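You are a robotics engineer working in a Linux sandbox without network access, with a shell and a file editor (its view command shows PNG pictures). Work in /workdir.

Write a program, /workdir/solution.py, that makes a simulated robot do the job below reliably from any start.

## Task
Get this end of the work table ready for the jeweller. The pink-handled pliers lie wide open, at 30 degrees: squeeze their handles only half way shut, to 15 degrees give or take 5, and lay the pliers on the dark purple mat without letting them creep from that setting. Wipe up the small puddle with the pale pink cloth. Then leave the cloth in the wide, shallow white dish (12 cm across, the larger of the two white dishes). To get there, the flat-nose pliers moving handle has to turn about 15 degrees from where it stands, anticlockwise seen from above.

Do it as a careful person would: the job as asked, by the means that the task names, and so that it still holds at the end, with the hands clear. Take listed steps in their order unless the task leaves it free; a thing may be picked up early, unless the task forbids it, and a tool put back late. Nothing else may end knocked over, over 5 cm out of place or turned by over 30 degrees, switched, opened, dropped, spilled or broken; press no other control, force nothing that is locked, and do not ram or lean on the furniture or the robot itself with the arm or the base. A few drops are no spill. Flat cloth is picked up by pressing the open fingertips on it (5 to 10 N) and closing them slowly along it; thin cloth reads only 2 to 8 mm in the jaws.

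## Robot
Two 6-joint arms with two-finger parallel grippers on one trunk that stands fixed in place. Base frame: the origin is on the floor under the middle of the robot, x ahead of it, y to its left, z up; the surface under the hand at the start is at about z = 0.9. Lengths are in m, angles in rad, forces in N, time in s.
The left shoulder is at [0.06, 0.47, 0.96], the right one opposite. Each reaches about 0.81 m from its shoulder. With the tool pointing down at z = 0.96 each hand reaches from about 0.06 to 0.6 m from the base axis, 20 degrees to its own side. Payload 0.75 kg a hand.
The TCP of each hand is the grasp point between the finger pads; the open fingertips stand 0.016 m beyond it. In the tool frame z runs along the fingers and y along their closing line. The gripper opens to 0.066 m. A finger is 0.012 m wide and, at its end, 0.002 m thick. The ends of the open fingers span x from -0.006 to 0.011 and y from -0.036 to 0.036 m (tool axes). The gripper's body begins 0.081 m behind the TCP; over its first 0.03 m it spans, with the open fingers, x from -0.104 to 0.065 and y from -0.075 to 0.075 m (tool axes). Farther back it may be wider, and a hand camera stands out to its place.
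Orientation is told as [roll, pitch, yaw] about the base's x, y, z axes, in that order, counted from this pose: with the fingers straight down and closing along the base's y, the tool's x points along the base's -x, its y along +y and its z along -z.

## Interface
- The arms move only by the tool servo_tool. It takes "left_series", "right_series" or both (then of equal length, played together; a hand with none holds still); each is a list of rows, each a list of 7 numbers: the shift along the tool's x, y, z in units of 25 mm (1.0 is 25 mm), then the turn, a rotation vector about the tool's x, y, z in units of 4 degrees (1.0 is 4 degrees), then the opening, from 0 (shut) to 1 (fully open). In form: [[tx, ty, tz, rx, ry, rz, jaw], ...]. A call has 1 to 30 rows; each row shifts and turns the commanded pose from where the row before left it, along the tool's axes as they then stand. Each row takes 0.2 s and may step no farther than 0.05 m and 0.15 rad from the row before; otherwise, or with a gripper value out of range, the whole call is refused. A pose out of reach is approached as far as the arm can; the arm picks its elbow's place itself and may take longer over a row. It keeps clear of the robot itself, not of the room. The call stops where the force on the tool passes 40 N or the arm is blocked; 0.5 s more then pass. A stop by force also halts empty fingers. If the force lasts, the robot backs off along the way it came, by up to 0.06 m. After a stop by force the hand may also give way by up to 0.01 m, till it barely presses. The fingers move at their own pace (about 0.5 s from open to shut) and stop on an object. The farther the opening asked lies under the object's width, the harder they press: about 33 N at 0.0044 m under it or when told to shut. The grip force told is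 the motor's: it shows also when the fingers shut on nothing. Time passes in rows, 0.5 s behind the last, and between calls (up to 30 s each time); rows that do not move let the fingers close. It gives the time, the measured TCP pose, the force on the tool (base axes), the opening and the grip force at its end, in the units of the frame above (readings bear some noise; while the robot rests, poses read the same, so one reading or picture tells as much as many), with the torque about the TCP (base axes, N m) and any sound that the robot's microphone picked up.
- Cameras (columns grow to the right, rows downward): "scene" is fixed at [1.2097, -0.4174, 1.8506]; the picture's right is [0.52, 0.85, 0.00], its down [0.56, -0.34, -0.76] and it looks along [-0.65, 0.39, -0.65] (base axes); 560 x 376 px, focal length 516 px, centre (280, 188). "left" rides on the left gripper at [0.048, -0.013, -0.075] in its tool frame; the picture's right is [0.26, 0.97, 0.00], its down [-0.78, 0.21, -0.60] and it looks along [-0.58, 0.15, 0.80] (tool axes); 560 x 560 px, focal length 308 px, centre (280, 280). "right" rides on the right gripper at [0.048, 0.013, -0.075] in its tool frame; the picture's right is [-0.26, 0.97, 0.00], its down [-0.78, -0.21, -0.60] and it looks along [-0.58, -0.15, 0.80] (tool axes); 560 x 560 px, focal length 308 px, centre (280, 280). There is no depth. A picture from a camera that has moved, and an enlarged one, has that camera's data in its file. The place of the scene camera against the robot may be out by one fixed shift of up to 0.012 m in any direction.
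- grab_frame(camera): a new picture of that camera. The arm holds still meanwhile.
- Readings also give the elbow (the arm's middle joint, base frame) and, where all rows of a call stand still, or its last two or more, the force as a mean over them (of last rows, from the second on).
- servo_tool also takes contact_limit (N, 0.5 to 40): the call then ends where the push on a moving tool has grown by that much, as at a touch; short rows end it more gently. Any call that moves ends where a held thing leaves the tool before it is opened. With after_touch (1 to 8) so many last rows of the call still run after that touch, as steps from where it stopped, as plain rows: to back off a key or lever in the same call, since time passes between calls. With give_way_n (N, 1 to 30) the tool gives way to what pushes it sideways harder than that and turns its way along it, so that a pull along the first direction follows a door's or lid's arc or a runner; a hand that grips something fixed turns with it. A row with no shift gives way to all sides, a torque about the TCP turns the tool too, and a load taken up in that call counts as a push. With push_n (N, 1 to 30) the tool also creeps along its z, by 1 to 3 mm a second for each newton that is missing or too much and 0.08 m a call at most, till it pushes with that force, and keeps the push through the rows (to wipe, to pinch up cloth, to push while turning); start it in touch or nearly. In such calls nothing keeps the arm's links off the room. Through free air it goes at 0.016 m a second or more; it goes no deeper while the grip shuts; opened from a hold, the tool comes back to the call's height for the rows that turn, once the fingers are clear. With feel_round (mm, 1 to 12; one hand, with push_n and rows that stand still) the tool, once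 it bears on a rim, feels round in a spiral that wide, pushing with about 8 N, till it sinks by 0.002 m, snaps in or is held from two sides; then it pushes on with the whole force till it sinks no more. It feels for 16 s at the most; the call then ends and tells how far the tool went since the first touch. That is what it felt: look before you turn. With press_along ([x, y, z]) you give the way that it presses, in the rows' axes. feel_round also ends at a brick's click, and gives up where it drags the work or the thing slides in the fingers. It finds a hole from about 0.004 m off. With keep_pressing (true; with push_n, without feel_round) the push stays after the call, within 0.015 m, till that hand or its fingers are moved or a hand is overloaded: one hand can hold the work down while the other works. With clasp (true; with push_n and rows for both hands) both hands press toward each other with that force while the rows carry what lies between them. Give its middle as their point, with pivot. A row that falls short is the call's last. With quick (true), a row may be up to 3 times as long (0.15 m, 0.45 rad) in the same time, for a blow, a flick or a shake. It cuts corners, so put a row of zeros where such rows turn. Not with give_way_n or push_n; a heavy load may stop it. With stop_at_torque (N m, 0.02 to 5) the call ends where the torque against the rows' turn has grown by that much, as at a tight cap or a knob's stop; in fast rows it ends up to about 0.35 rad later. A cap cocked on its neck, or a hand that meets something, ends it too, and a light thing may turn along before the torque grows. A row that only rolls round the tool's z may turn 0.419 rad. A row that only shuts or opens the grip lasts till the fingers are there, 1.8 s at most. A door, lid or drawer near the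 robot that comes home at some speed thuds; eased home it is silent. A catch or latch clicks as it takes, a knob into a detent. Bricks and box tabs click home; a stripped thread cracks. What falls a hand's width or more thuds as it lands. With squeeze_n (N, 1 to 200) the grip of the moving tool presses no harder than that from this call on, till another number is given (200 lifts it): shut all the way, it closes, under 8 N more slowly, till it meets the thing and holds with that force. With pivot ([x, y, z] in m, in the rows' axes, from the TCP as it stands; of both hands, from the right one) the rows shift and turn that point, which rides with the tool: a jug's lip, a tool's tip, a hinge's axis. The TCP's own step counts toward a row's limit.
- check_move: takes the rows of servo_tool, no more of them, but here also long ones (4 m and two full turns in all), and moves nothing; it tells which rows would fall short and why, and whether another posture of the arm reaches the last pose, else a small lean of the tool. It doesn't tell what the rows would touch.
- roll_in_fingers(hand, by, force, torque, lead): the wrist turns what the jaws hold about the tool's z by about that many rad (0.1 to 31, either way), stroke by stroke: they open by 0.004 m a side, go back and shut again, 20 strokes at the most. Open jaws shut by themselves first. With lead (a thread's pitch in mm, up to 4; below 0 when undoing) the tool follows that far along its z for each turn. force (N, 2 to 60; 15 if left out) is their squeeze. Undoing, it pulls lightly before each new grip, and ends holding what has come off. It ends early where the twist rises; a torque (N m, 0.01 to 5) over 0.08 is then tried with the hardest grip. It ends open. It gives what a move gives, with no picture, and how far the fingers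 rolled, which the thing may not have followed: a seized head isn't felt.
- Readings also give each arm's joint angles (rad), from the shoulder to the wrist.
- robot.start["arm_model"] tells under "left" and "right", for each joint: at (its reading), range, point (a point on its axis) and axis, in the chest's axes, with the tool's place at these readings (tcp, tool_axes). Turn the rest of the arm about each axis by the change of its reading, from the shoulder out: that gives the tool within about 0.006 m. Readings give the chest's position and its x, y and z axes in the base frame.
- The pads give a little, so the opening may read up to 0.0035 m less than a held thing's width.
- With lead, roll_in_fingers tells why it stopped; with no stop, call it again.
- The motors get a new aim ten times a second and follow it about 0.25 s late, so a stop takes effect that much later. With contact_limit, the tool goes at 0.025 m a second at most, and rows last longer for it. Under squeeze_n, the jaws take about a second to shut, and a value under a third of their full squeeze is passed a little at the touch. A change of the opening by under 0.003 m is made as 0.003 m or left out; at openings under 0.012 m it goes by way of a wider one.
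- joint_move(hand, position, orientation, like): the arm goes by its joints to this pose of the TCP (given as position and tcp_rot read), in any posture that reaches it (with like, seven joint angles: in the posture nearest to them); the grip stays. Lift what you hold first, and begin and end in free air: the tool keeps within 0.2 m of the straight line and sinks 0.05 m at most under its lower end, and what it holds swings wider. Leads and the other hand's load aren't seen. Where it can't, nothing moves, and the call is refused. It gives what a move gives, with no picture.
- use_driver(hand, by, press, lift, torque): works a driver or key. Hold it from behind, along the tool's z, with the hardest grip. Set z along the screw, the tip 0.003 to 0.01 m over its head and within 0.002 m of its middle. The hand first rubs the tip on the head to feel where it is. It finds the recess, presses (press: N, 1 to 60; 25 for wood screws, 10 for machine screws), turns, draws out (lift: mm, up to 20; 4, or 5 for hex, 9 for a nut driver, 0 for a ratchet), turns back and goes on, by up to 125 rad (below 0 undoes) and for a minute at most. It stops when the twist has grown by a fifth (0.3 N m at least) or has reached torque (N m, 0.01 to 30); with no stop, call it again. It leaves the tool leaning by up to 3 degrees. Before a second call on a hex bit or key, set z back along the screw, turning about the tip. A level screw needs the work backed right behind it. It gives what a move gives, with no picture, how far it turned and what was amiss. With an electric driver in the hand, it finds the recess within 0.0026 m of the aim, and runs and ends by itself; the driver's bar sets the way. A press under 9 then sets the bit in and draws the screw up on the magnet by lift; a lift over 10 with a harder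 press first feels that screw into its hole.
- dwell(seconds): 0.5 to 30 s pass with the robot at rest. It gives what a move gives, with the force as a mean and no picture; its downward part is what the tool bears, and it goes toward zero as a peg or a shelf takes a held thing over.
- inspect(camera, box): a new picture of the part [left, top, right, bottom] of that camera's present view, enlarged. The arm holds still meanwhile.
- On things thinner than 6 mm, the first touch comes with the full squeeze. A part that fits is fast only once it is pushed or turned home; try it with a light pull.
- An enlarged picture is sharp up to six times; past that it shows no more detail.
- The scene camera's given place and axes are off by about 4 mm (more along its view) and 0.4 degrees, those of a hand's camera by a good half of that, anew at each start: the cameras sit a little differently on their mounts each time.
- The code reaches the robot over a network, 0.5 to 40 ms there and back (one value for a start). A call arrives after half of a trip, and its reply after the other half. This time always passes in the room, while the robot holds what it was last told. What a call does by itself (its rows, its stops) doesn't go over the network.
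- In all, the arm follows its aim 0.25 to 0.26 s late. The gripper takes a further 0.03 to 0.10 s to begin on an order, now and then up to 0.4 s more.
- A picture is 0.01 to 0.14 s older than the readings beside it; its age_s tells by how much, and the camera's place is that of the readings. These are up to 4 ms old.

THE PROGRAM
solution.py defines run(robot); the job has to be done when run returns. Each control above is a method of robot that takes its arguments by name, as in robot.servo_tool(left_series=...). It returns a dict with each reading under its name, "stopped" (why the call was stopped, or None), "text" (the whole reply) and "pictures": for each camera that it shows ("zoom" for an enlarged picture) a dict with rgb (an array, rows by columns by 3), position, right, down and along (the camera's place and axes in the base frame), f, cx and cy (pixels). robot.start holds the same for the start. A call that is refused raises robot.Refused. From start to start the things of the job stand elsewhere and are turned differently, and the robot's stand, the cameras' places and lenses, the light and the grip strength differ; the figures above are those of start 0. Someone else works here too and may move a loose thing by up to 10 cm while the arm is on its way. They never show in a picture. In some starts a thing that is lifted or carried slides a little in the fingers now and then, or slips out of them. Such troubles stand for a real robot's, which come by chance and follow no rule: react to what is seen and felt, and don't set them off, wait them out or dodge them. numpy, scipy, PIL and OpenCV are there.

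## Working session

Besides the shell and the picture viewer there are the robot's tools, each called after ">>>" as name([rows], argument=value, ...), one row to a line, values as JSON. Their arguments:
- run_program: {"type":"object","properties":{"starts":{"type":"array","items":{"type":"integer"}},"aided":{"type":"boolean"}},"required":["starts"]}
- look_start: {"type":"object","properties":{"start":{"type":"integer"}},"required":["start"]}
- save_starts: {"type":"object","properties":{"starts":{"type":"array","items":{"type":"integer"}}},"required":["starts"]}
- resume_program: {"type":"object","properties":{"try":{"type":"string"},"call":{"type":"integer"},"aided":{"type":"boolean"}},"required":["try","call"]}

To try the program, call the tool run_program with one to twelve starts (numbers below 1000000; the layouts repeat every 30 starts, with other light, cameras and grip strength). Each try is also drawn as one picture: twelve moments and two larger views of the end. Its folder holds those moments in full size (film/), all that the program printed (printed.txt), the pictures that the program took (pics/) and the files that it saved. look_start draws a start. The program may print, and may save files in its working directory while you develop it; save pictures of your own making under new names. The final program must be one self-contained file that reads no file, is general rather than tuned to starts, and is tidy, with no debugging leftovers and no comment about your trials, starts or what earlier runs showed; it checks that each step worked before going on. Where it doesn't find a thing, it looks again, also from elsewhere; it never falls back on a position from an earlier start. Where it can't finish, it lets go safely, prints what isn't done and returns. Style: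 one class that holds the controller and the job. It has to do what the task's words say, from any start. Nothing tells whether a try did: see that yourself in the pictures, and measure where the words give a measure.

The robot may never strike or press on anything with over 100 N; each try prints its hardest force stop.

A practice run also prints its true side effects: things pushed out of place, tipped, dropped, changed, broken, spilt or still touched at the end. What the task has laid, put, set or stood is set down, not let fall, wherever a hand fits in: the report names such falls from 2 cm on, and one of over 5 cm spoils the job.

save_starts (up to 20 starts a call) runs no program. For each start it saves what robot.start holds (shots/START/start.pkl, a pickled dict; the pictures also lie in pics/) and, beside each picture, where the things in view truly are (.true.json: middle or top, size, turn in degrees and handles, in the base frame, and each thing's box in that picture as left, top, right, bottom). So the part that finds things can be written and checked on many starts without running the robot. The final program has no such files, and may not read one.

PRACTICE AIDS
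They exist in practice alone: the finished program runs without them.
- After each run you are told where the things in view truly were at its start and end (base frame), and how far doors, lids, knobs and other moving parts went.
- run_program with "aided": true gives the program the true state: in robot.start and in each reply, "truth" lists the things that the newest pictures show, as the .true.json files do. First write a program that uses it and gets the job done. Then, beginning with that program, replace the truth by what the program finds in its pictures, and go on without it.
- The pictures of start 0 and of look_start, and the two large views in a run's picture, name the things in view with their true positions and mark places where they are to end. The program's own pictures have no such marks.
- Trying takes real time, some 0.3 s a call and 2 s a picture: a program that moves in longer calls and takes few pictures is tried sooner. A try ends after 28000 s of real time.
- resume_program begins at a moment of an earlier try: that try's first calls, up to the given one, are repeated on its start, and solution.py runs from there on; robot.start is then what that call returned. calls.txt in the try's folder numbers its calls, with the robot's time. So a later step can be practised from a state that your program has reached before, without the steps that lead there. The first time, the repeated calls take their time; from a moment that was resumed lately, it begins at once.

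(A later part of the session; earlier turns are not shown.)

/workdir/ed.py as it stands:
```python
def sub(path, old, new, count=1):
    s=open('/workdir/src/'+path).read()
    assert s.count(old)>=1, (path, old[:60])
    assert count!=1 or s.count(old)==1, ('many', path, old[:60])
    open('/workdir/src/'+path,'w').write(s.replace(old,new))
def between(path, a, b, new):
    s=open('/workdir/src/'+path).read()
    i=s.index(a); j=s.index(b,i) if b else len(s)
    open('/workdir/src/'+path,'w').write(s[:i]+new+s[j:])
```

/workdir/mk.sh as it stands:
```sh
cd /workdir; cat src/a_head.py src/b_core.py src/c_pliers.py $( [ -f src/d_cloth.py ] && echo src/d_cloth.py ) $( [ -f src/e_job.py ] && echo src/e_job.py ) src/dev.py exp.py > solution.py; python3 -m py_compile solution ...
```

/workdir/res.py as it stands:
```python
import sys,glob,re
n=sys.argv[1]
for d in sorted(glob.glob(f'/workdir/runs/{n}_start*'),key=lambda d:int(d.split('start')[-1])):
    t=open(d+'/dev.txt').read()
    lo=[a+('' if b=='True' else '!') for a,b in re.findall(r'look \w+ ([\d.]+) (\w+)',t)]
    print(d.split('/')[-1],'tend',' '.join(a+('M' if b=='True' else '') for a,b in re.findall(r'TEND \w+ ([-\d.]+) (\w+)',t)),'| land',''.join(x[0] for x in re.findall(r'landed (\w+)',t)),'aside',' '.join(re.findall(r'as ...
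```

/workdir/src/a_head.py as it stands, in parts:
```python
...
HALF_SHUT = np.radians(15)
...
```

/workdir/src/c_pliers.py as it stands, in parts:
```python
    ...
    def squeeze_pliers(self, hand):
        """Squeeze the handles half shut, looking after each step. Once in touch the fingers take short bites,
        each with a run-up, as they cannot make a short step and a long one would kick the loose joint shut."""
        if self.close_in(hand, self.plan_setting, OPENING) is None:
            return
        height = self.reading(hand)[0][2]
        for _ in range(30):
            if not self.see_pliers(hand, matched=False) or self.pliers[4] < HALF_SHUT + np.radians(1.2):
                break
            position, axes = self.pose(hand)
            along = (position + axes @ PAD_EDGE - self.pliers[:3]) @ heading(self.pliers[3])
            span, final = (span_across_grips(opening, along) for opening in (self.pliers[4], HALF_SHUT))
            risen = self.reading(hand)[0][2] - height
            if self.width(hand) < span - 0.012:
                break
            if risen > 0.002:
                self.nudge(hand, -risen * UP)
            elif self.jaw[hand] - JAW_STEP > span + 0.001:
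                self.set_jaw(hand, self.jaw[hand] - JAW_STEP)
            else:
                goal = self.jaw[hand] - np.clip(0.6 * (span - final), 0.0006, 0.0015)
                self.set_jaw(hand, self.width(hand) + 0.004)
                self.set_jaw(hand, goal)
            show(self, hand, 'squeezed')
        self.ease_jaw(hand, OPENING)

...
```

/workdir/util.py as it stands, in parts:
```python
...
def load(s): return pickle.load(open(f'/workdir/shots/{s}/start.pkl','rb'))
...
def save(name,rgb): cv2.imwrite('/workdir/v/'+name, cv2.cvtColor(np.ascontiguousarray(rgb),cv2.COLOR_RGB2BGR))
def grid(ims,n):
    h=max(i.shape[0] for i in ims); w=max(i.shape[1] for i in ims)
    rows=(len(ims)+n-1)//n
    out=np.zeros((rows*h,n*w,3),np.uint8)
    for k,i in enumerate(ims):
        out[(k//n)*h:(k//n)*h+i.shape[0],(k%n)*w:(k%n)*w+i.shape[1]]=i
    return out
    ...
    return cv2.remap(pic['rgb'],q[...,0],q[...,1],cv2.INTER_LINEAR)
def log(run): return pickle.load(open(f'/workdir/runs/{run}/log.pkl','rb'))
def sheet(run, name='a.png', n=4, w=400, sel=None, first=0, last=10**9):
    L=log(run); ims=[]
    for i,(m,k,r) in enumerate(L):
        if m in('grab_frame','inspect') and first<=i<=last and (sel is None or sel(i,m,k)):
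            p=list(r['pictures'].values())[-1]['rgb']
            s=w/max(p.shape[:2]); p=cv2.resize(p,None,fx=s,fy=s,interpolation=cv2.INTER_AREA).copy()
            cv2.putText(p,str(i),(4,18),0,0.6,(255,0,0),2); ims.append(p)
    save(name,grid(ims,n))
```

>>> run_program(starts=[21,23,32,33,35,36,37,38,41,42], aided=true)

```text
start 21: the program ran to its end; ended at 275 s after 197 calls; force stops 0; side effects: none; picture: runs/032_start21/film.png
truly, at the start (base frame, m): flat-nose pliers moving handle middle [0.523, -0.065, 0.905], turned to 30.0 degrees (shut 0.0, open 30.0); flat-nose pliers middle [0.484, -0.051, 0.905], turned -117.0 degrees; bead mat top [0.313, -0.134, 0.904], turned -21.0 degrees; polishing cloth middle [0.388, 0.106, 0.901], its own corners [[0.461, 0.185, 0.902], [0.314, 0.179, 0.902], [0.316, 0.032, 0.901], [0.463, 0.039, 0.901]], 100% lying open; drip dish top [0.591, 0.224, 0.904], turned 27.0 degrees; plain ring middle [0.42, 0.23, 0.903], turned 180.0 degrees; plain ring middle [0.47, 0.23, 0.903], turned 180.0 degrees; bead mat middle [0.313, -0.134, 0.902], turned -21.0 degrees; ring reducing press ram middle [0.47, 0.41, 1.037], slid to -0.0 (shut 0.0, open 0.046); drip dish middle [0.591, 0.224, 0.911], turned 27.0 degrees; ring reducing press lever middle [0.5, 0.384, 1.203], turned to -0.0 degrees (shut 0.0, open 65.0)
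truly, at the end (base frame, m): flat-nose pliers moving handle middle [0.329, -0.151, 0.909], turned to 16.7 degrees (shut 0.0, open 30.0); flat-nose pliers middle [0.325, -0.115, 0.909], turned 168.0 degrees; bead mat top [0.318, -0.129, 0.904], turned -21.0 degrees; polishing cloth middle [0.588, 0.217, 0.922], its own corners [[0.571, 0.235, 0.906], [0.52, 0.199, 0.915], [0.582, 0.182, 0.908], [0.631, 0.194, 0.91]], 27% lying open; drip dish top [0.591, 0.224, 0.904], turned 27.0 degrees; ring reducing press ram middle [0.47, 0.41, 1.037], slid to -0.0 (shut 0.0, open 0.046); ring reducing press lever middle [0.5, 0.384, 1.203], turned to -0.0 degrees (shut 0.0, open 65.0); bead sorting tray middle [0.605, 0.48, 0.91], turned 180.0 degrees; plain ring middle [0.47, 0.23, 0.903], turned 180.0 degrees; bead mat middle [0.318, -0.129, 0.902], turned -21.0 degrees
truly, parts that move: flat-nose pliers moving handle turns from 0 (shut) to 30 (open) degrees: 30 at the start, 15.5 to 30 on the way, 16.7 at the end; ring reducing press ram slides from 0 (shut) to 46 (open) mm: -0 at the start, -0 to -0 on the way, -0 at the end; ring reducing press lever turns from 0 (shut) to 65 (open) degrees: -0 at the start, -0 to -0 on the way, -0 at the end; composing table clasps drawer slides from 0 (shut) to 668 (open) mm: 0 at the start, 0 to 0 on the way, 0 at the end; composing table chains drawer slides from 0 (shut) to 668 (open) mm: 0 at the start, 0 to 0 on the way, 0 at the end
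Done: the pliers lie half shut on the mat, the table is dry and the cloth is in the dish.

start 23: the program ran to its end; ended at 248 s after 169 calls; force stops 0; side effects: none; picture: runs/032_start23/film.png
truly, at the start (base frame, m): flat-nose pliers moving handle middle [0.532, -0.159, 0.905], turned to 30.0 degrees (shut 0.0, open 30.0); flat-nose pliers middle [0.49, -0.164, 0.905], turned -90.0 degrees; bead mat top [0.308, -0.257, 0.904], turned -54.0 degrees; polishing cloth middle [0.388, 0.006, 0.901], its own corners [[0.461, 0.085, 0.902], [0.314, 0.079, 0.902], [0.316, -0.068, 0.901], [0.463, -0.061, 0.901]], 100% lying open; drip dish top [0.611, 0.158, 0.904], turned 167.0 degrees; bead mat middle [0.308, -0.257, 0.902], turned -54.0 degrees; plain ring middle [0.42, 0.13, 0.903], turned 180.0 degrees; plain ring middle [0.47, 0.13, 0.903], turned 180.0 degrees; ring reducing press ram middle [0.47, 0.31, 1.037], slid to -0.0 (shut 0.0, open 0.046); ring reducing press lever middle [0.5, 0.284, 1.203], turned to -0.0 degrees (shut 0.0, open 65.0); drip dish middle [0.611, 0.158, 0.911], turned 167.0 degrees; glass bead middle [0.589, 0.321, 0.909], turned 176.0 degrees
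truly, at the end (base frame, m): flat-nose pliers moving handle middle [0.31, -0.238, 0.909], turned to 16.6 degrees (shut 0.0, open 30.0); flat-nose pliers middle [0.293, -0.269, 0.909], turned -46.0 degrees; bead mat top [0.305, -0.26, 0.904], turned -54.0 degrees; polishing cloth middle [0.616, 0.156, 0.918], its own corners [[0.61, 0.162, 0.905], [0.592, 0.141, 0.907], [0.591, 0.122, 0.905], [0.617, 0.149, 0.922]], 25% lying open; drip dish top [0.611, 0.158, 0.904], turned 167.0 degrees; ring reducing press ram middle [0.47, 0.31, 1.037], slid to -0.0 (shut 0.0, open 0.046); bead mat middle [0.305, -0.26, 0.902], turned -54.0 degrees; ring reducing press lever middle [0.5, 0.284, 1.203], turned to -0.0 degrees (shut 0.0, open 65.0); bead sorting tray middle [0.605, 0.38, 0.91], turned 180.0 degrees; glass bead middle [0.589, 0.321, 0.909], turned 176.0 degrees; glass bead middle [0.639, 0.397, 0.909], turned 173.0 degrees; glass bead middle [0.64, 0.379, 0.909], turned -180.0 degrees; glass bead middle [0.639, 0.339, 0.909], turned -175.0 degrees
truly, parts that move: flat-nose pliers moving handle turns from 0 (shut) to 30 (open) degrees: 30 at the start, 16.5 to 30 on the way, 16.6 at the end; ring reducing press ram slides from 0 (shut) to 46 (open) mm: -0 at the start, -0 to -0 on the way, -0 at the end; ring reducing press lever turns from 0 (shut) to 65 (open) degrees: -0 at the start, -0 to -0 on the way, -0 at the end; composing table clasps drawer slides from 0 (shut) to 668 (open) mm: 0 at the start, 0 to 0 on the way, 0 at the end
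Done: the pliers lie half shut on the mat, the table is dry and the cloth is in the dish.

start 32: the program ran to its end; ended at 222 s after 158 calls; force stops 0; side effects: none; picture: runs/032_start32/film.png
truly, at the start (base frame, m): flat-nose pliers moving handle middle [0.537, -0.062, 0.905], turned to 30.0 degrees (shut 0.0, open 30.0); flat-nose pliers middle [0.497, -0.075, 0.905], turned -78.0 degrees; bead mat top [0.307, -0.158, 0.904], turned 128.0 degrees; polishing cloth middle [0.388, 0.107, 0.901], its own corners [[0.461, 0.185, 0.902], [0.314, 0.179, 0.902], [0.316, 0.032, 0.901], [0.463, 0.039, 0.901]], 100% lying open; drip dish top [0.593, 0.232, 0.904], turned -1.0 degrees; plain ring middle [0.42, 0.23, 0.903], turned -180.0 degrees; plain ring middle [0.47, 0.23, 0.903], turned -180.0 degrees; bead mat middle [0.307, -0.158, 0.902], turned 128.0 degrees; ring reducing press lever middle [0.5, 0.384, 1.203], turned to -0.0 degrees (shut 0.0, open 65.0); ring reducing press ram middle [0.47, 0.41, 1.037], slid to -0.0 (shut 0.0, open 0.046); drip dish middle [0.593, 0.232, 0.911], turned -1.0 degrees
truly, at the end (base frame, m): flat-nose pliers moving handle middle [0.311, -0.134, 0.909], turned to 18.0 degrees (shut 0.0, open 30.0); flat-nose pliers middle [0.296, -0.167, 0.909], turned -42.0 degrees; bead mat top [0.307, -0.158, 0.904], turned 128.0 degrees; polishing cloth middle [0.586, 0.224, 0.921], its own corners [[0.56, 0.236, 0.905], [0.515, 0.224, 0.903], [0.617, 0.229, 0.909], [0.628, 0.236, 0.905]], 32% lying open; drip dish top [0.593, 0.232, 0.904], turned -1.0 degrees; ring reducing press ram middle [0.47, 0.41, 1.037], slid to -0.0 (shut 0.0, open 0.046); ring reducing press lever middle [0.5, 0.384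, 1.203], turned to -0.0 degrees (shut 0.0, open 65.0); plain ring middle [0.42, 0.23, 0.903], turned -180.0 degrees; bead sorting tray middle [0.605, 0.48, 0.91], turned 180.0 degrees; plain ring middle [0.47, 0.23, 0.903], turned -180.0 degrees; bead mat middle [0.307, -0.158, 0.902], turned 128.0 degrees
truly, parts that move: flat-nose pliers moving handle turns from 0 (shut) to 30 (open) degrees: 30 at the start, 15.8 to 30 on the way, 18 at the end; ring reducing press lever turns from 0 (shut) to 65 (open) degrees: -0 at the start, -0 to -0 on the way, -0 at the end; ring reducing press ram slides from 0 (shut) to 46 (open) mm: -0 at the start, -0 to -0 on the way, -0 at the end; composing table clasps drawer slides from 0 (shut) to 668 (open) mm: 0 at the start, 0 to 0 on the way, 0 at the end; composing table chains drawer slides from 0 (shut) to 668 (open) mm: 0 at the start, 0 to 0 on the way, 0 at the end
Done: the pliers lie half shut on the mat, the table is dry and the cloth is in the dish.

start 33: the program ran to its end; ended at 259 s after 173 calls; force stops 0; side effects: none; picture: runs/032_start33/film.png
truly, at the start (base frame, m): flat-nose pliers moving handle middle [0.529, -0.133, 0.905], turned to 30.0 degrees (shut 0.0, open 30.0); flat-nose pliers middle [0.495, -0.156, 0.905], turned -62.0 degrees; bead mat top [0.325, -0.293, 0.904], turned 174.0 degrees; polishing cloth middle [0.388, 0.007, 0.901], its own corners [[0.461, 0.085, 0.902], [0.314, 0.079, 0.902], [0.316, -0.068, 0.901], [0.463, -0.061, 0.901]], 100% lying open; drip dish top [0.581, 0.148, 0.904], turned 158.0 degrees; plain ring middle [0.42, 0.13, 0.903], turned -180.0 degrees; bead mat middle [0.325, -0.293, 0.902], turned 174.0 degrees; plain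 ring middle [0.47, 0.13, 0.903], turned -180.0 degrees; ring reducing press ram middle [0.47, 0.31, 1.037], slid to -0.0 (shut 0.0, open 0.046); ring reducing press lever middle [0.5, 0.284, 1.203], turned to -0.0 degrees (shut 0.0, open 65.0); drip dish middle [0.581, 0.148, 0.911], turned 158.0 degrees; glass bead middle [0.571, 0.323, 0.909], turned 161.0 degrees; glass bead middle [0.57, 0.339, 0.909], turned -178.0 degrees; glass bead middle [0.589, 0.322, 0.909], turned 176.0 degrees; glass bead middle [0.59, 0.338, 0.909], turned 156.0 degrees; glass bead middle [0.571, 0.364, 0.909], turned 157.0 degrees
truly, at the end (base frame, m): flat-nose pliers moving handle middle [0.313, -0.272, 0.909], turned to 16.9 degrees (shut 0.0, open 30.0); flat-nose pliers middle [0.325, -0.306, 0.909], turned 2.0 degrees; bead mat top [0.325, -0.293, 0.904], turned 174.0 degrees; polishing cloth middle [0.591, 0.145, 0.919], its own corners [[0.57, 0.161, 0.905], [0.554, 0.152, 0.926], [0.555, 0.109, 0.905], [0.592, 0.136, 0.905]], 23% lying open; drip dish top [0.581, 0.148, 0.904], turned 158.0 degrees; ring reducing press ram middle [0.47, 0.31, 1.037], slid to -0.0 (shut 0.0, open 0.046); bead mat middle [0.325, -0.293, 0.902], turned 174.0 degrees; ring reducing press lever middle [0.5, 0.284, 1.203], turned to -0.0 degrees (shut 0.0, open 65.0); glass bead middle [0.57, 0.455, 0.909], turned -175.0 degrees; glass bead middle [0.571, 0.439, 0.909], turned 175.0 degrees; glass bead middle [0.57, 0.421, 0.909], turned -161.0 degrees; glass bead middle [0.57, 0.396, 0.909], turned -177.0 degrees; glass bead middle [0.589, 0.455, 0.909], turned 163.0 degrees; glass bead middle [0.59, 0.437, 0.909], turned 166.0 degrees; glass bead middle [0.57, 0.381, 0.909], turned -161.0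 degrees; glass bead middle [0.589, 0.422, 0.909], turned -163.0 degrees
truly, parts that move: flat-nose pliers moving handle turns from 0 (shut) to 30 (open) degrees: 30 at the start, 15.9 to 30 on the way, 16.9 at the end; ring reducing press ram slides from 0 (shut) to 46 (open) mm: -0 at the start, -0 to -0 on the way, -0 at the end; ring reducing press lever turns from 0 (shut) to 65 (open) degrees: -0 at the start, -0 to -0 on the way, -0 at the end
Done: the pliers lie half shut on the mat, the table is dry and the cloth is in the dish.

start 35: the program ran to its end; ended at 262 s after 169 calls; force stops 0; side effects: none; picture: runs/032_start35/film.png
truly, at the start (base frame, m): flat-nose pliers moving handle middle [0.532, -0.159, 0.905], turned to 30.0 degrees (shut 0.0, open 30.0); flat-nose pliers middle [0.49, -0.164, 0.905], turned -90.0 degrees; bead mat top [0.345, -0.273, 0.904], turned 176.0 degrees; polishing cloth middle [0.388, 0.006, 0.901], its own corners [[0.461, 0.085, 0.902], [0.314, 0.079, 0.902], [0.316, -0.068, 0.901], [0.463, -0.061, 0.901]], 100% lying open; drip dish top [0.612, 0.122, 0.904], turned -82.0 degrees; bead mat middle [0.345, -0.273, 0.902], turned 176.0 degrees; plain ring middle [0.42, 0.13, 0.903], turned 180.0 degrees; plain ring middle [0.47, 0.13, 0.903], turned 180.0 degrees; ring reducing press ram middle [0.47, 0.31, 1.037], slid to -0.0 (shut 0.0, open 0.046); ring reducing press lever middle [0.5, 0.284, 1.203], turned to -0.0 degrees (shut 0.0, open 65.0); drip dish middle [0.612, 0.122, 0.911], turned -82.0 degrees; glass bead middle [0.571, 0.323, 0.909], turned 161.0 degrees; glass bead middle [0.57, 0.339, 0.909], turned -178.0 degrees; glass bead middle [0.589, 0.321, 0.909],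 turned 176.0 degrees; glass bead middle [0.59, 0.338, 0.909], turned 156.0 degrees
truly, at the end (base frame, m): flat-nose pliers moving handle middle [0.331, -0.256, 0.909], turned to 16.0 degrees (shut 0.0, open 30.0); flat-nose pliers middle [0.346, -0.288, 0.909], turned 4.0 degrees; bead mat top [0.345, -0.273, 0.904], turned 176.0 degrees; polishing cloth middle [0.609, 0.115, 0.917], its own corners [[0.621, 0.123, 0.907], [0.601, 0.108, 0.905], [0.642, 0.088, 0.905], [0.608, 0.11, 0.905]], 32% lying open; drip dish top [0.612, 0.122, 0.904], turned -82.0 degrees; ring reducing press ram middle [0.47, 0.31, 1.037], slid to -0.0 (shut 0.0, open 0.046); bead mat middle [0.345, -0.273, 0.902], turned 176.0 degrees; ring reducing press lever middle [0.5, 0.284, 1.203], turned to -0.0 degrees (shut 0.0, open 65.0); glass bead middle [0.57, 0.455, 0.909], turned -175.0 degrees; glass bead middle [0.571, 0.438, 0.909], turned 175.0 degrees; glass bead middle [0.57, 0.421, 0.909], turned -161.0 degrees; glass bead middle [0.57, 0.396, 0.909], turned -177.0 degrees; glass bead middle [0.589, 0.454, 0.909], turned 163.0 degrees; glass bead middle [0.571, 0.38, 0.909], turned -161.0 degrees; glass bead middle [0.59, 0.437, 0.909], turned 166.0 degrees; glass bead middle [0.589, 0.421, 0.909], turned -163.0 degrees
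truly, parts that move: flat-nose pliers moving handle turns from 0 (shut) to 30 (open) degrees: 30 at the start, 14.9 to 30 on the way, 16 at the end; ring reducing press ram slides from 0 (shut) to 46 (open) mm: -0 at the start, -0 to -0 on the way, -0 at the end; ring reducing press lever turns from 0 (shut) to 65 (open) degrees: -0 at the start, -0 to -0 on the way, -0 at the end
Done: the pliers lie half shut on the mat, the table is dry and the cloth is in the dish.

start 36: the program ran to its end; ended at 251 s after 169 calls; force stops 0; side effects: none; picture: runs/032_start36/film.png
truly, at the start (base frame, m): flat-nose pliers moving handle middle [0.502, -0.123, 0.905], turned to 30.0 degrees (shut 0.0, open 30.0); flat-nose pliers middle [0.491, -0.163, 0.905], turned -23.0 degrees; bead mat top [0.305, -0.284, 0.904], turned 4.0 degrees; polishing cloth middle [0.388, 0.006, 0.901], its own corners [[0.461, 0.085, 0.902], [0.314, 0.079, 0.902], [0.316, -0.068, 0.901], [0.463, -0.061, 0.901]], 100% lying open; drip dish top [0.622, 0.138, 0.904], turned -17.0 degrees; bead mat middle [0.305, -0.284, 0.902], turned 4.0 degrees; plain ring middle [0.42, 0.13, 0.903], turned 180.0 degrees; plain ring middle [0.47, 0.13, 0.903], turned 180.0 degrees; ring reducing press ram middle [0.47, 0.31, 1.037], slid to -0.0 (shut 0.0, open 0.046); ring reducing press lever middle [0.5, 0.284, 1.203], turned to -0.0 degrees (shut 0.0, open 65.0); drip dish middle [0.622, 0.138, 0.911], turned -17.0 degrees
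truly, at the end (base frame, m): flat-nose pliers moving handle middle [0.285, -0.267, 0.909], turned to 17.4 degrees (shut 0.0, open 30.0); flat-nose pliers middle [0.303, -0.298, 0.909], turned 12.0 degrees; bead mat top [0.305, -0.284, 0.904], turned 4.0 degrees; polishing cloth middle [0.614, 0.141, 0.914], its own corners [[0.638, 0.142, 0.905], [0.581, 0.137, 0.905], [0.683, 0.115, 0.926], [0.608, 0.138, 0.905]], 27% lying open; drip dish top [0.622, 0.138, 0.904], turned -17.0 degrees; ring reducing press ram middle [0.47, 0.31, 1.037], slid to -0.0 (shut 0.0, open 0.046); bead mat middle [0.305, -0.284, 0.902], turned 4.0 degrees; ring reducing press lever middle [0.5, 0.284, 1.203], turned to -0.0 degrees (shut 0.0, open 65.0); glass bead middle [0.589, 0.38, 0.909], turned 174.0 degrees; glass bead middle [0.57, 0.339, 0.909], turned -178.0 degrees; glass bead middle [0.62, 0.438, 0.909], turned 163.0 degrees; bead sorting tray middle [0.605, 0.38, 0.91], turned 180.0 degrees; glass bead middle [0.59, 0.338, 0.909], turned 156.0 degrees; glass bead middle [0.621, 0.398, 0.909], turned 165.0 degrees; glass bead middle [0.589, 0.321, 0.909], turned 176.0 degrees; glass bead middle [0.639, 0.397, 0.909], turned 173.0 degrees
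truly, parts that move: flat-nose pliers moving handle turns from 0 (shut) to 30 (open) degrees: 30 at the start, 15.4 to 30 on the way, 17.4 at the end; ring reducing press ram slides from 0 (shut) to 46 (open) mm: -0 at the start, -0 to -0 on the way, -0 at the end; ring reducing press lever turns from 0 (shut) to 65 (open) degrees: -0 at the start, -0 to -0 on the way, -0 at the end
Done: the pliers lie half shut on the mat, the table is dry and the cloth is in the dish.

start 37: the program ran to its end; ended at 273 s after 182 calls; force stops 0; side effects: none; picture: runs/032_start37/film.png
truly, at the start (base frame, m): flat-nose pliers moving handle middle [0.501, -0.178, 0.905], turned to 30.0 degrees (shut 0.0, open 30.0); flat-nose pliers middle [0.491, -0.219, 0.905], turned -21.0 degrees; bead mat top [0.31, -0.317, 0.904], turned 58.0 degrees; polishing cloth middle [0.388, -0.043, 0.901], its own corners [[0.461, 0.035, 0.902], [0.314, 0.029, 0.902], [0.316, -0.118, 0.901], [0.463, -0.111, 0.901]], 100% lying open; drip dish top [0.557, 0.101, 0.904], turned 97.0 degrees; bead mat middle [0.31, -0.317, 0.902], turned 58.0 degrees; plain ring middle [0.42, 0.08, 0.903], turned -180.0 degrees; plain ring middle [0.47, 0.08, 0.903], turned -180.0 degrees; ring reducing press ram middle [0.47, 0.26, 1.037], slid to -0.0 (shut 0.0, open 0.046); ring reducing press lever middle [0.5, 0.234, 1.203], turned to -0.0 degrees (shut 0.0, open 65.0); drip dish middle [0.557, 0.101, 0.911], turned 97.0 degrees; glass bead middle [0.571, 0.273, 0.909], turned 161.0 degrees; glass bead middle [0.57, 0.289, 0.909], turned -178.0 degrees; glass bead middle [0.589, 0.272, 0.909], turned 176.0 degrees; glass bead middle [0.59, 0.288, 0.909], turned 156.0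 degrees
truly, at the end (base frame, m): flat-nose pliers moving handle middle [0.288, -0.326, 0.909], turned to 12.5 degrees (shut 0.0, open 30.0); flat-nose pliers middle [0.322, -0.328, 0.909], turned 63.0 degrees; bead mat top [0.31, -0.318, 0.904], turned 58.0 degrees; polishing cloth middle [0.566, 0.104, 0.918], its own corners [[0.578, 0.122, 0.905], [0.526, 0.087, 0.905], [0.578, 0.06, 0.905], [0.583, 0.095, 0.908]], 24% lying open; drip dish top [0.557, 0.101, 0.904], turned 97.0 degrees; bead mat middle [0.31, -0.318, 0.902], turned 58.0 degrees; ring reducing press ram middle [0.47, 0.26, 1.037], slid to -0.0 (shut 0.0, open 0.046); ring reducing press lever middle [0.5, 0.234, 1.203], turned to -0.0 degrees (shut 0.0, open 65.0); glass bead middle [0.571, 0.389, 0.909], turned 175.0 degrees; glass bead middle [0.57, 0.331, 0.909], turned -161.0 degrees; glass bead middle [0.59, 0.348, 0.909], turned -159.0 degrees; glass bead middle [0.621, 0.405, 0.909], turned -177.0 degrees; glass bead middle [0.589, 0.33, 0.909], turned 174.0 degrees; glass bead middle [0.62, 0.389, 0.909], turned 163.0 degrees; glass bead middle [0.57, 0.289, 0.909], turned -178.0 degrees; bead sorting tray middle [0.605, 0.33, 0.91], turned 180.0 degrees
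truly, parts that move: flat-nose pliers moving handle turns from 0 (shut) to 30 (open) degrees: 30 at the start, 12 to 30 on the way, 12.5 at the end; ring reducing press ram slides from 0 (shut) to 46 (open) mm: -0 at the start, -0 to -0 on the way, -0 at the end; ring reducing press lever turns from 0 (shut) to 65 (open) degrees: -0 at the start, -0 to -0 on the way, -0 at the end; composing table clasps drawer slides from 0 (shut) to 668 (open) mm: 0 at the start, 0 to 0 on the way, 0 at the end
Done: the pliers lie half shut on the mat, the table is dry and the cloth is in the dish.

start 38: the program ran to its end; ended at 256 s after 172 calls; force stops 0; side effects: none; picture: runs/032_start38/film.png
truly, at the start (base frame, m): flat-nose pliers moving handle middle [0.529, -0.136, 0.905], turned to 30.0 degrees (shut 0.0, open 30.0); flat-nose pliers middle [0.498, -0.164, 0.905], turned -55.0 degrees; bead mat top [0.332, -0.229, 0.904], turned 81.0 degrees; polishing cloth middle [0.388, 0.006, 0.901], its own corners [[0.461, 0.085, 0.902], [0.314, 0.079, 0.902], [0.316, -0.068, 0.901], [0.463, -0.061, 0.901]], 100% lying open; drip dish top [0.575, 0.215, 0.904], turned 179.0 degrees; bead mat middle [0.332, -0.229, 0.902], turned 81.0 degrees; plain ring middle [0.42, 0.13, 0.903], turned 180.0 degrees; plain ring middle [0.47, 0.13, 0.903], turned 180.0 degrees; ring reducing press ram middle [0.47, 0.31, 1.037], slid to -0.0 (shut 0.0, open 0.046); ring reducing press lever middle [0.5, 0.284, 1.203], turned to -0.0 degrees (shut 0.0, open 65.0); drip dish middle [0.575, 0.215, 0.911], turned 179.0 degrees; glass bead middle [0.589, 0.321, 0.909], turned 176.0 degrees
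truly, at the end (base frame, m): flat-nose pliers moving handle middle [0.35, -0.217, 0.909], turned to 17.6 degrees (shut 0.0, open 30.0); flat-nose pliers middle [0.315, -0.227, 0.909], turned -92.0 degrees; bead mat top [0.329, -0.23, 0.904], turned 81.0 degrees; polishing cloth middle [0.582, 0.211, 0.923], its own corners [[0.56, 0.186, 0.905], [0.555, 0.195, 0.914], [0.646, 0.19, 0.925], [0.591, 0.219, 0.91]], 22% lying open; drip dish top [0.575, 0.215, 0.904], turned 179.0 degrees; ring reducing press ram middle [0.47, 0.31, 1.037], slid to -0.0 (shut 0.0, open 0.046); ring reducing press lever middle [0.5, 0.284, 1.203], turned to -0.0 degrees (shut 0.0, open 65.0); bead mat middle [0.329, -0.23, 0.902], turned 81.0 degrees; bead sorting tray middle [0.605, 0.38, 0.91], turned 180.0 degrees; plain ring middle [0.42, 0.13, 0.903], turned 180.0 degrees
truly, parts that move: flat-nose pliers moving handle turns from 0 (shut) to 30 (open) degrees: 30 at the start, 16.3 to 30 on the way, 17.6 at the end; ring reducing press ram slides from 0 (shut) to 46 (open) mm: -0 at the start, -0 to -0 on the way, -0 at the end; ring reducing press lever turns from 0 (shut) to 65 (open) degrees: -0 at the start, -0 to -0 on the way, -0 at the end; composing table clasps drawer slides from 0 (shut) to 668 (open) mm: 0 at the start, 0 to 0 on the way, 0 at the end
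Done: the pliers lie half shut on the mat, the table is dry and the cloth is in the dish.

start 41: the program ran to its end; ended at 321 s after 228 calls; force stops 0; side effects: none; picture: runs/032_start41/film.png
truly, at the start (base frame, m): flat-nose pliers moving handle middle [0.539, -0.04, 0.905], turned to 30.0 degrees (shut 0.0, open 30.0); flat-nose pliers middle [0.508, -0.068, 0.905], turned -55.0 degrees; bead mat top [0.3, -0.134, 0.904], turned 91.0 degrees; polishing cloth middle [0.388, 0.107, 0.901], its own corners [[0.461, 0.185, 0.902], [0.314, 0.179, 0.902], [0.316, 0.032, 0.901], [0.463, 0.039, 0.901]], 100% lying open; drip dish top [0.601, 0.301, 0.904], turned -5.0 degrees; bead mat middle [0.3, -0.134, 0.902], turned 91.0 degrees; plain ring middle [0.42, 0.23, 0.903], turned -180.0 degrees; plain ring middle [0.47, 0.23, 0.903], turned -180.0 degrees; ring reducing press ram middle [0.47, 0.41, 1.037], slid to -0.0 (shut 0.0, open 0.046); ring reducing press lever middle [0.5, 0.384, 1.203], turned to -0.0 degrees (shut 0.0, open 65.0); drip dish middle [0.601, 0.301, 0.911], turned -5.0 degrees; glass bead middle [0.571, 0.423, 0.909], turned 161.0 degrees; glass bead middle [0.57, 0.439, 0.909], turned -178.0 degrees; glass bead middle [0.589, 0.422, 0.909], turned 176.0 degrees; glass bead middle [0.64, 0.421, 0.909], turned 174.0 degrees
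truly, at the end (base frame, m): flat-nose pliers moving handle middle [0.328, -0.121, 0.909], turned to 16.3 degrees (shut 0.0, open 30.0); flat-nose pliers middle [0.296, -0.137, 0.909], turned -82.0 degrees; bead mat top [0.302, -0.137, 0.904], turned 91.0 degrees; polishing cloth middle [0.603, 0.298, 0.921], its own corners [[0.589, 0.295, 0.905], [0.614, 0.233, 0.924], [0.61, 0.295, 0.906], [0.626, 0.335, 0.905]], 29% lying open; drip dish top [0.601, 0.301, 0.904], turned -5.0 degrees; ring reducing press ram middle [0.47, 0.41, 1.037], slid to -0.0 (shut 0.0, open 0.046); ring reducing press lever middle [0.5, 0.384, 1.203], turned to -0.0 degrees (shut 0.0, open 65.0); glass bead middle [0.57, 0.439, 0.909], turned -178.0 degrees; glass bead middle [0.571, 0.423, 0.909], turned 161.0 degrees; plain ring middle [0.42, 0.23, 0.903], turned -180.0 degrees; glass bead middle [0.589, 0.422, 0.909], turned 176.0 degrees; bead sorting tray middle [0.605, 0.48, 0.91], turned 180.0 degrees; plain ring middle [0.47, 0.23, 0.903], turned -180.0 degrees; bead mat middle [0.302, -0.137, 0.902], turned 91.0 degrees; drip dish middle [0.601, 0.301, 0.911], turned -5.0 degrees
truly, parts that move: flat-nose pliers moving handle turns from 0 (shut) to 30 (open) degrees: 30 at the start, 12.9 to 30 on the way, 16.3 at the end; ring reducing press ram slides from 0 (shut) to 46 (open) mm: -0 at the start, -0 to -0 on the way, -0 at the end; ring reducing press lever turns from 0 (shut) to 65 (open) degrees: -0 at the start, -0 to -0 on the way, -0 at the end
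Done: the pliers lie half shut on the mat, the table is dry and the cloth is in the dish.

start 42: the program ran to its end; ended at 266 s after 176 calls; force stops 0; side effects: none; picture: runs/032_start42/film.png
truly, at the start (base frame, m): flat-nose pliers moving handle middle [0.513, -0.186, 0.905], turned to 30.0 degrees (shut 0.0, open 30.0); flat-nose pliers middle [0.484, -0.156, 0.905], turned -143.0 degrees; bead mat top [0.311, -0.238, 0.904], turned 164.0 degrees; polishing cloth middle [0.388, 0.006, 0.901], its own corners [[0.461, 0.085, 0.902], [0.314, 0.079, 0.902], [0.316, -0.068, 0.901], [0.463, -0.061, 0.901]], 100% lying open; drip dish top [0.592, 0.173, 0.904], turned -165.0 degrees; bead mat middle [0.311, -0.238, 0.902], turned 164.0 degrees; plain ring middle [0.42, 0.13, 0.903], turned 180.0 degrees; plain ring middle [0.47, 0.13, 0.903], turned 180.0 degrees; ring reducing press ram middle [0.47, 0.31, 1.037], slid to -0.0 (shut 0.0, open 0.046); ring reducing press lever middle [0.5, 0.284, 1.203], turned to -0.0 degrees (shut 0.0, open 65.0); drip dish middle [0.592, 0.173, 0.911], turned -165.0 degrees
truly, at the end (base frame, m): flat-nose pliers moving handle middle [0.315, -0.264, 0.909], turned to 15.0 degrees (shut 0.0, open 30.0); flat-nose pliers middle [0.307, -0.23, 0.909], turned 172.0 degrees; bead mat top [0.307, -0.244, 0.904], turned 163.0 degrees; polishing cloth middle [0.593, 0.169, 0.924], its own corners [[0.551, 0.178, 0.905], [0.578, 0.162, 0.92], [0.607, 0.136, 0.905], [0.609, 0.174, 0.918]], 23% lying open; drip dish top [0.592, 0.173, 0.904], turned -165.0 degrees; ring reducing press ram middle [0.47, 0.31, 1.037], slid to -0.0 (shut 0.0, open 0.046); bead mat middle [0.307, -0.244, 0.902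], turned 163.0 degrees; ring reducing press lever middle [0.5, 0.284, 1.203], turned to -0.0 degrees (shut 0.0, open 65.0); bead sorting tray middle [0.605, 0.38, 0.91], turned 180.0 degrees
truly, parts that move: flat-nose pliers moving handle turns from 0 (shut) to 30 (open) degrees: 30 at the start, 14.8 to 30 on the way, 15 at the end; ring reducing press ram slides from 0 (shut) to 46 (open) mm: -0 at the start, -0 to -0 on the way, -0 at the end; ring reducing press lever turns from 0 (shut) to 65 (open) degrees: -0 at the start, -0 to -0 on the way, -0 at the end
Done: the pliers lie half shut on the mat, the table is dry and the cloth is in the dish.
```

```bash
cd /workdir && python3 res.py 032 | cut -c1-220; cat > endpics.py <<'E'
import util, numpy as np, cv2, sys, glob, pickle
ims=[]
for d in sorted(glob.glob(f'runs/{sys.argv[1]}_start*'),key=lambda d:int(d.split('start')[-1])):
    L=pickle.load(open(d+'/log.pkl','rb')); import re
    t=open(d+'/dev.txt').read(); m=re.findall(r'#(\d+)\] STOWED',t)
    if not m: continue
    i=int(m[-1])-1
    p=list(L[i][2]['pictures'].values())[-1]['rgb']; s=470/p.shape[1]; p=cv2.resize(p,None,fx=s,fy=s,interpolation=cv2.INTER_AREA).copy()
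    cv2.putText(p,d.split('start')[-1],(4,18),0,0.6,(255,0,0),2); ims.append(p[:330])
util.save('a.png',util.grid(ims,4))
E
python3 endpics.py 032; ls runs/032_start32 runs/032_start32/film
```

```text
032_start21 tend 16.7 -0.1 4.5M 0.9M | land TTT aside 1.9 drawn 0 pinch 1 drops ['0.0'] stow T lost 0 otherstops 0 looks 9 [] 
032_start23 tend 16.4 1.1 0.8M | land TT aside 1.4 drawn 0 pinch 2 drops ['0.0'] stow T lost 1 otherstops 0 looks 6 [] 
032_start32 tend 16.6 0.3 2.1M | land TT aside 1.6 drawn 0 pinch 1 drops ['0.0'] stow T lost 0 otherstops 0 looks 5 ['0.54!'] 
032_start33 tend 18.3 0.3 2.8M 4.8M 1.7M | land TT aside 1.0 drawn 0 pinch 2 drops ['0.0'] stow T lost 2 otherstops 0 looks 7 [] 
032_start35 tend 16.8 -0.5 1.2M | land TT aside 1.1 drawn 0 pinch 2 drops ['0.0'] stow T lost 2 otherstops 0 looks 6 [] 
032_start36 tend 16.0 0.1 1.4M | land TT aside 0.2 drawn 0 pinch 2 drops ['0.0'] stow T lost 1 otherstops 0 looks 6 [] 
032_start37 tend 16.0 0.5 -1.9M | land TT aside 0.9 drawn 0 pinch 2 drops ['0.0'] stow T lost 1 otherstops 0 looks 6 ['0.46!'] 
032_start38 tend 16.1 0.7 1.9M | land TT aside 2.0 drawn 0 pinch 2 drops ['0.0'] stow T lost 2 otherstops 0 looks 6 [] 
032_start41 tend 17.5 -2.4 3.3 1.2 1.3M | land TTTT aside 3.9 0.3 drawn 0 pinch 1 drops ['0.0'] stow T lost 1 otherstops 0 looks 9 [] 
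032_start42 tend 16.6 0.3 -1.3M | land TT aside 0.5 drawn 0 pinch 2 drops ['0.0'] stow T lost 0 otherstops 0 looks 7 ['0.53!', '0.5!', '0.57!'] 
runs/032_start32:
calls.txt
ckpt_check_pliers.pkl
ckpt_dry_table.pkl
ckpt_stow_cloth.pkl
ckpt_tend_pliers.pkl
dev.txt
film
film.png
log.pkl
pics
printed.txt
solution.py

runs/032_start32/film:
00_0s.png
01_10s.png
02_23s.png
03_41s.png
04_59s.png
05_82s.png
06_99s.png
07_118s.png
08_150s.png
09_151s.png
10_184s.png
11_222s.png
```

View /workdir/v/a.png

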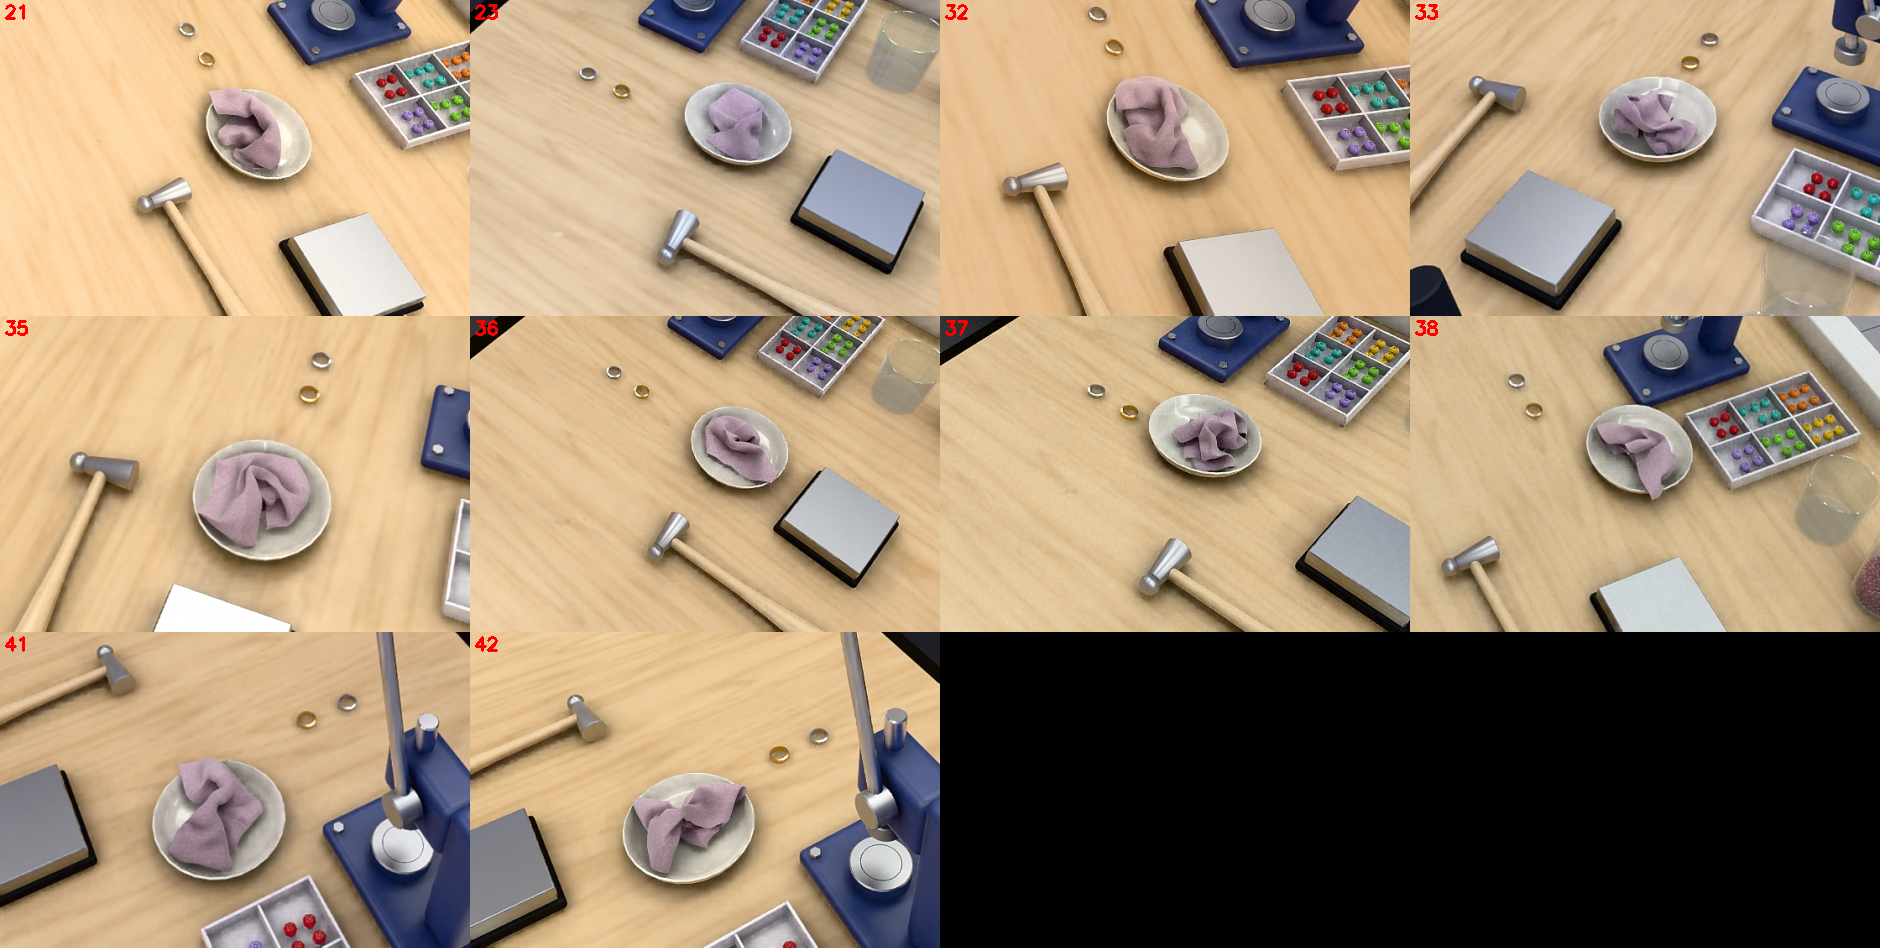

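```bash
cd /workdir && python3 - <<'E'
import util, numpy as np, cv2, re
ims=[]
for s in (21,32,41,38):
    run=f'032_start{s}'; L=util.log(run); t=open(f'runs/{run}/dev.txt').read()
    i0=int(re.search(r'CKPT stow_cloth call (\d+)',t).group(1))
    m=[int(x) for x in re.findall(r'#(\d+)\]    dish',t)]
    i=m[-2]-1
    p=list(L[i][2]['pictures'].values())[-1]['rgb']; ims.append(cv2.resize(p,None,fx=470/p.shape[1],fy=470/p.shape[1],interpolation=cv2.INTER_AREA))
    for j in range(i-3,i+6):
        r=L[j][2]; c=[o for o in r.get('truth',[]) if o['name']=='polishing cloth']; d=[o for o in r.get('truth',[]) if o['name']=='drip dish']
        if c and d and 'left_position' in r:
            D=np.array(d[0].get('top') or d[0].get('centre')); D[2]=0.9
            print(s,j,L[j][0][:5],((np.array(r['left_position'])-D)*1000).round(),((np.array(c[0]['corners'])-D)*1000).round().astype(int).tolist())
util.save('a.png',util.grid(ims,4))
E
```

```text
21 186 servo [-13.  -7. 163.] [[-64, -17, 95], [32, -26, 90], [29, 11, 107], [-59, 19, 120]]
21 187 servo [ -5.  -6. 149.] [[37, -26, 75], [35, 11, 92], [-53, 19, 107], [-59, -18, 83]]
21 189 servo [ -3. -10.  69.] [[40, -30, 10], [44, -1, 9], [-18, 29, 28], [-68, -27, 15]]
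21 190 servo [-3. -5. 63.] [[40, -30, 10], [46, -3, 7], [-21, 29, 17], [-70, -28, 13]]
21 191 servo [-3. -5. 61.] [[40, -30, 10], [47, -3, 5], [-20, 29, 13], [-71, -25, 15]]
21 192 servo [-12.  -0.  68.] [[40, -30, 10], [47, -3, 5], [-20, 29, 13], [-71, -25, 15]]
21 193 servo [ -8.  -6. 162.] [[40, -30, 10], [47, -3, 5], [-20, 29, 13], [-71, -25, 15]]
32 146 servo [-14. -10. 133.] [[8, -43, 78], [18, 18, 69], [-48, 26, 93], [-59, -38, 86]]
32 147 servo [ -2.  -5. 142.] [[22, -39, 87], [31, 21, 78], [-35, 30, 100], [-46, -34, 93]]
32 149 servo [-10.  -7.  43.] [[23, -41, 8], [40, 19, 9], [-50, 29, 22], [-79, -12, 1]]
32 150 servo [-8. -6. 44.] [[24, -41, 9], [41, 19, 9], [-48, 29, 22], [-77, -10, 1]]
32 151 servo [-4. -6. 50.] [[24, -42, 9], [41, 18, 9], [-52, 25, 22], [-78, -8, 5]]
32 152 servo [-2. -5. 53.] [[24, -42, 9], [42, 18, 9], [-48, 32, 22], [-78, -8, 3]]
32 153 servo [-10.  -1.  68.] [[24, -42, 9], [42, 18, 9], [-48, 32, 22], [-78, -8, 3]]
41 217 servo [ -2.  -0. 160.] [[9, -59, 97], [55, 19, 115], [12, 37, 95], [-31, -38, 114]]
41 218 servo [  1.   0. 151.] [[10, -60, 88], [56, 17, 105], [14, 38, 88], [-36, 6, 106]]
41 220 servo [ 2. -5. 51.] [[16, -73, 23], [55, 12, 22], [15, 46, 8], [-28, -46, 19]]
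41 221 servo [-1.  1. 48.] [[13, -71, 26], [54, 11, 20], [8, 44, 9], [-28, -43, 16]]
41 222 servo [-1.  1. 48.] [[13, -68, 24], [53, 11, 19], [15, 46, 9], [-34, -35, 12]]
41 223 servo [-15.  -8.  69.] [[13, -68, 24], [53, 11, 19], [15, 46, 9], [-34, -35, 12]]
41 224 servo [  1.   3. 168.] [[13, -68, 24], [53, 11, 19], [15, 46, 9], [-34, -35, 12]]
38 161 servo [-244. -204.  147.] [[-274, -245, 98], [-232, -262, 102], [-237, -169, 109], [-265, -148, 109]]
38 162 servo [-11.  -7. 141.] [[-38, -36, 94], [47, -31, 99], [38, 14, 104], [-27, 2, 92]]
38 163 servo [ -6.  -8. 142.] [[-32, -36, 94], [52, -31, 101], [41, 13, 105], [-21, 1, 93]]
38 165 servo [ -8. -10.  46.] [[-47, -33, 18], [57, -36, 14], [46, 3, 14], [-29, -1, 14]]
38 166 servo [ -8. -10.  46.] [[-44, -33, 23], [71, -25, 25], [40, 26, 17], [-31, 3, 12]]
38 167 servo [-23. -18.  51.] [[-44, -33, 23], [71, -25, 25], [40, 26, 17], [-31, 3, 12]]
38 168 servo [ -8.  -9. 136.] [[-44, -33, 23], [71, -25, 25], [40, 26, 17], [-31, 3, 12]]
38 169 servo [-299.  293.  195.] [[-44, -33, 23], [71, -25, 25], [40, 26, 17], [-31, 3, 12]]
```

View /workdir/v/a.png

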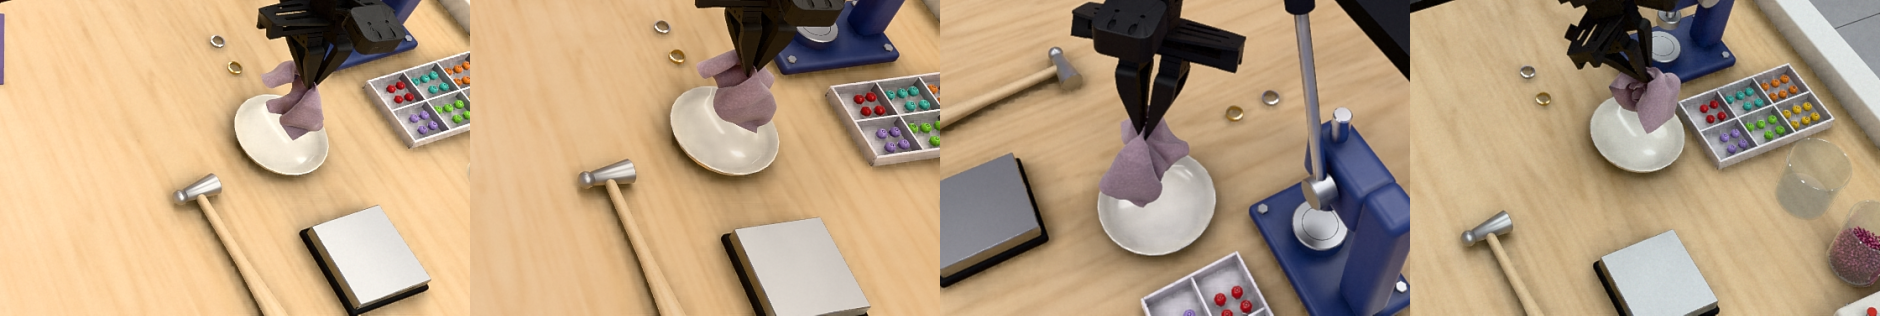

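```bash
cd /workdir && python3 - <<'E'
from ed import *
sub('c_pliers.py',"self.pliers[4] < HALF_SHUT + np.radians(1.2):","self.pliers[4] < HALF_SHUT + np.radians(0.7):")
E
sh mk.sh
```

```text
(no output)
```

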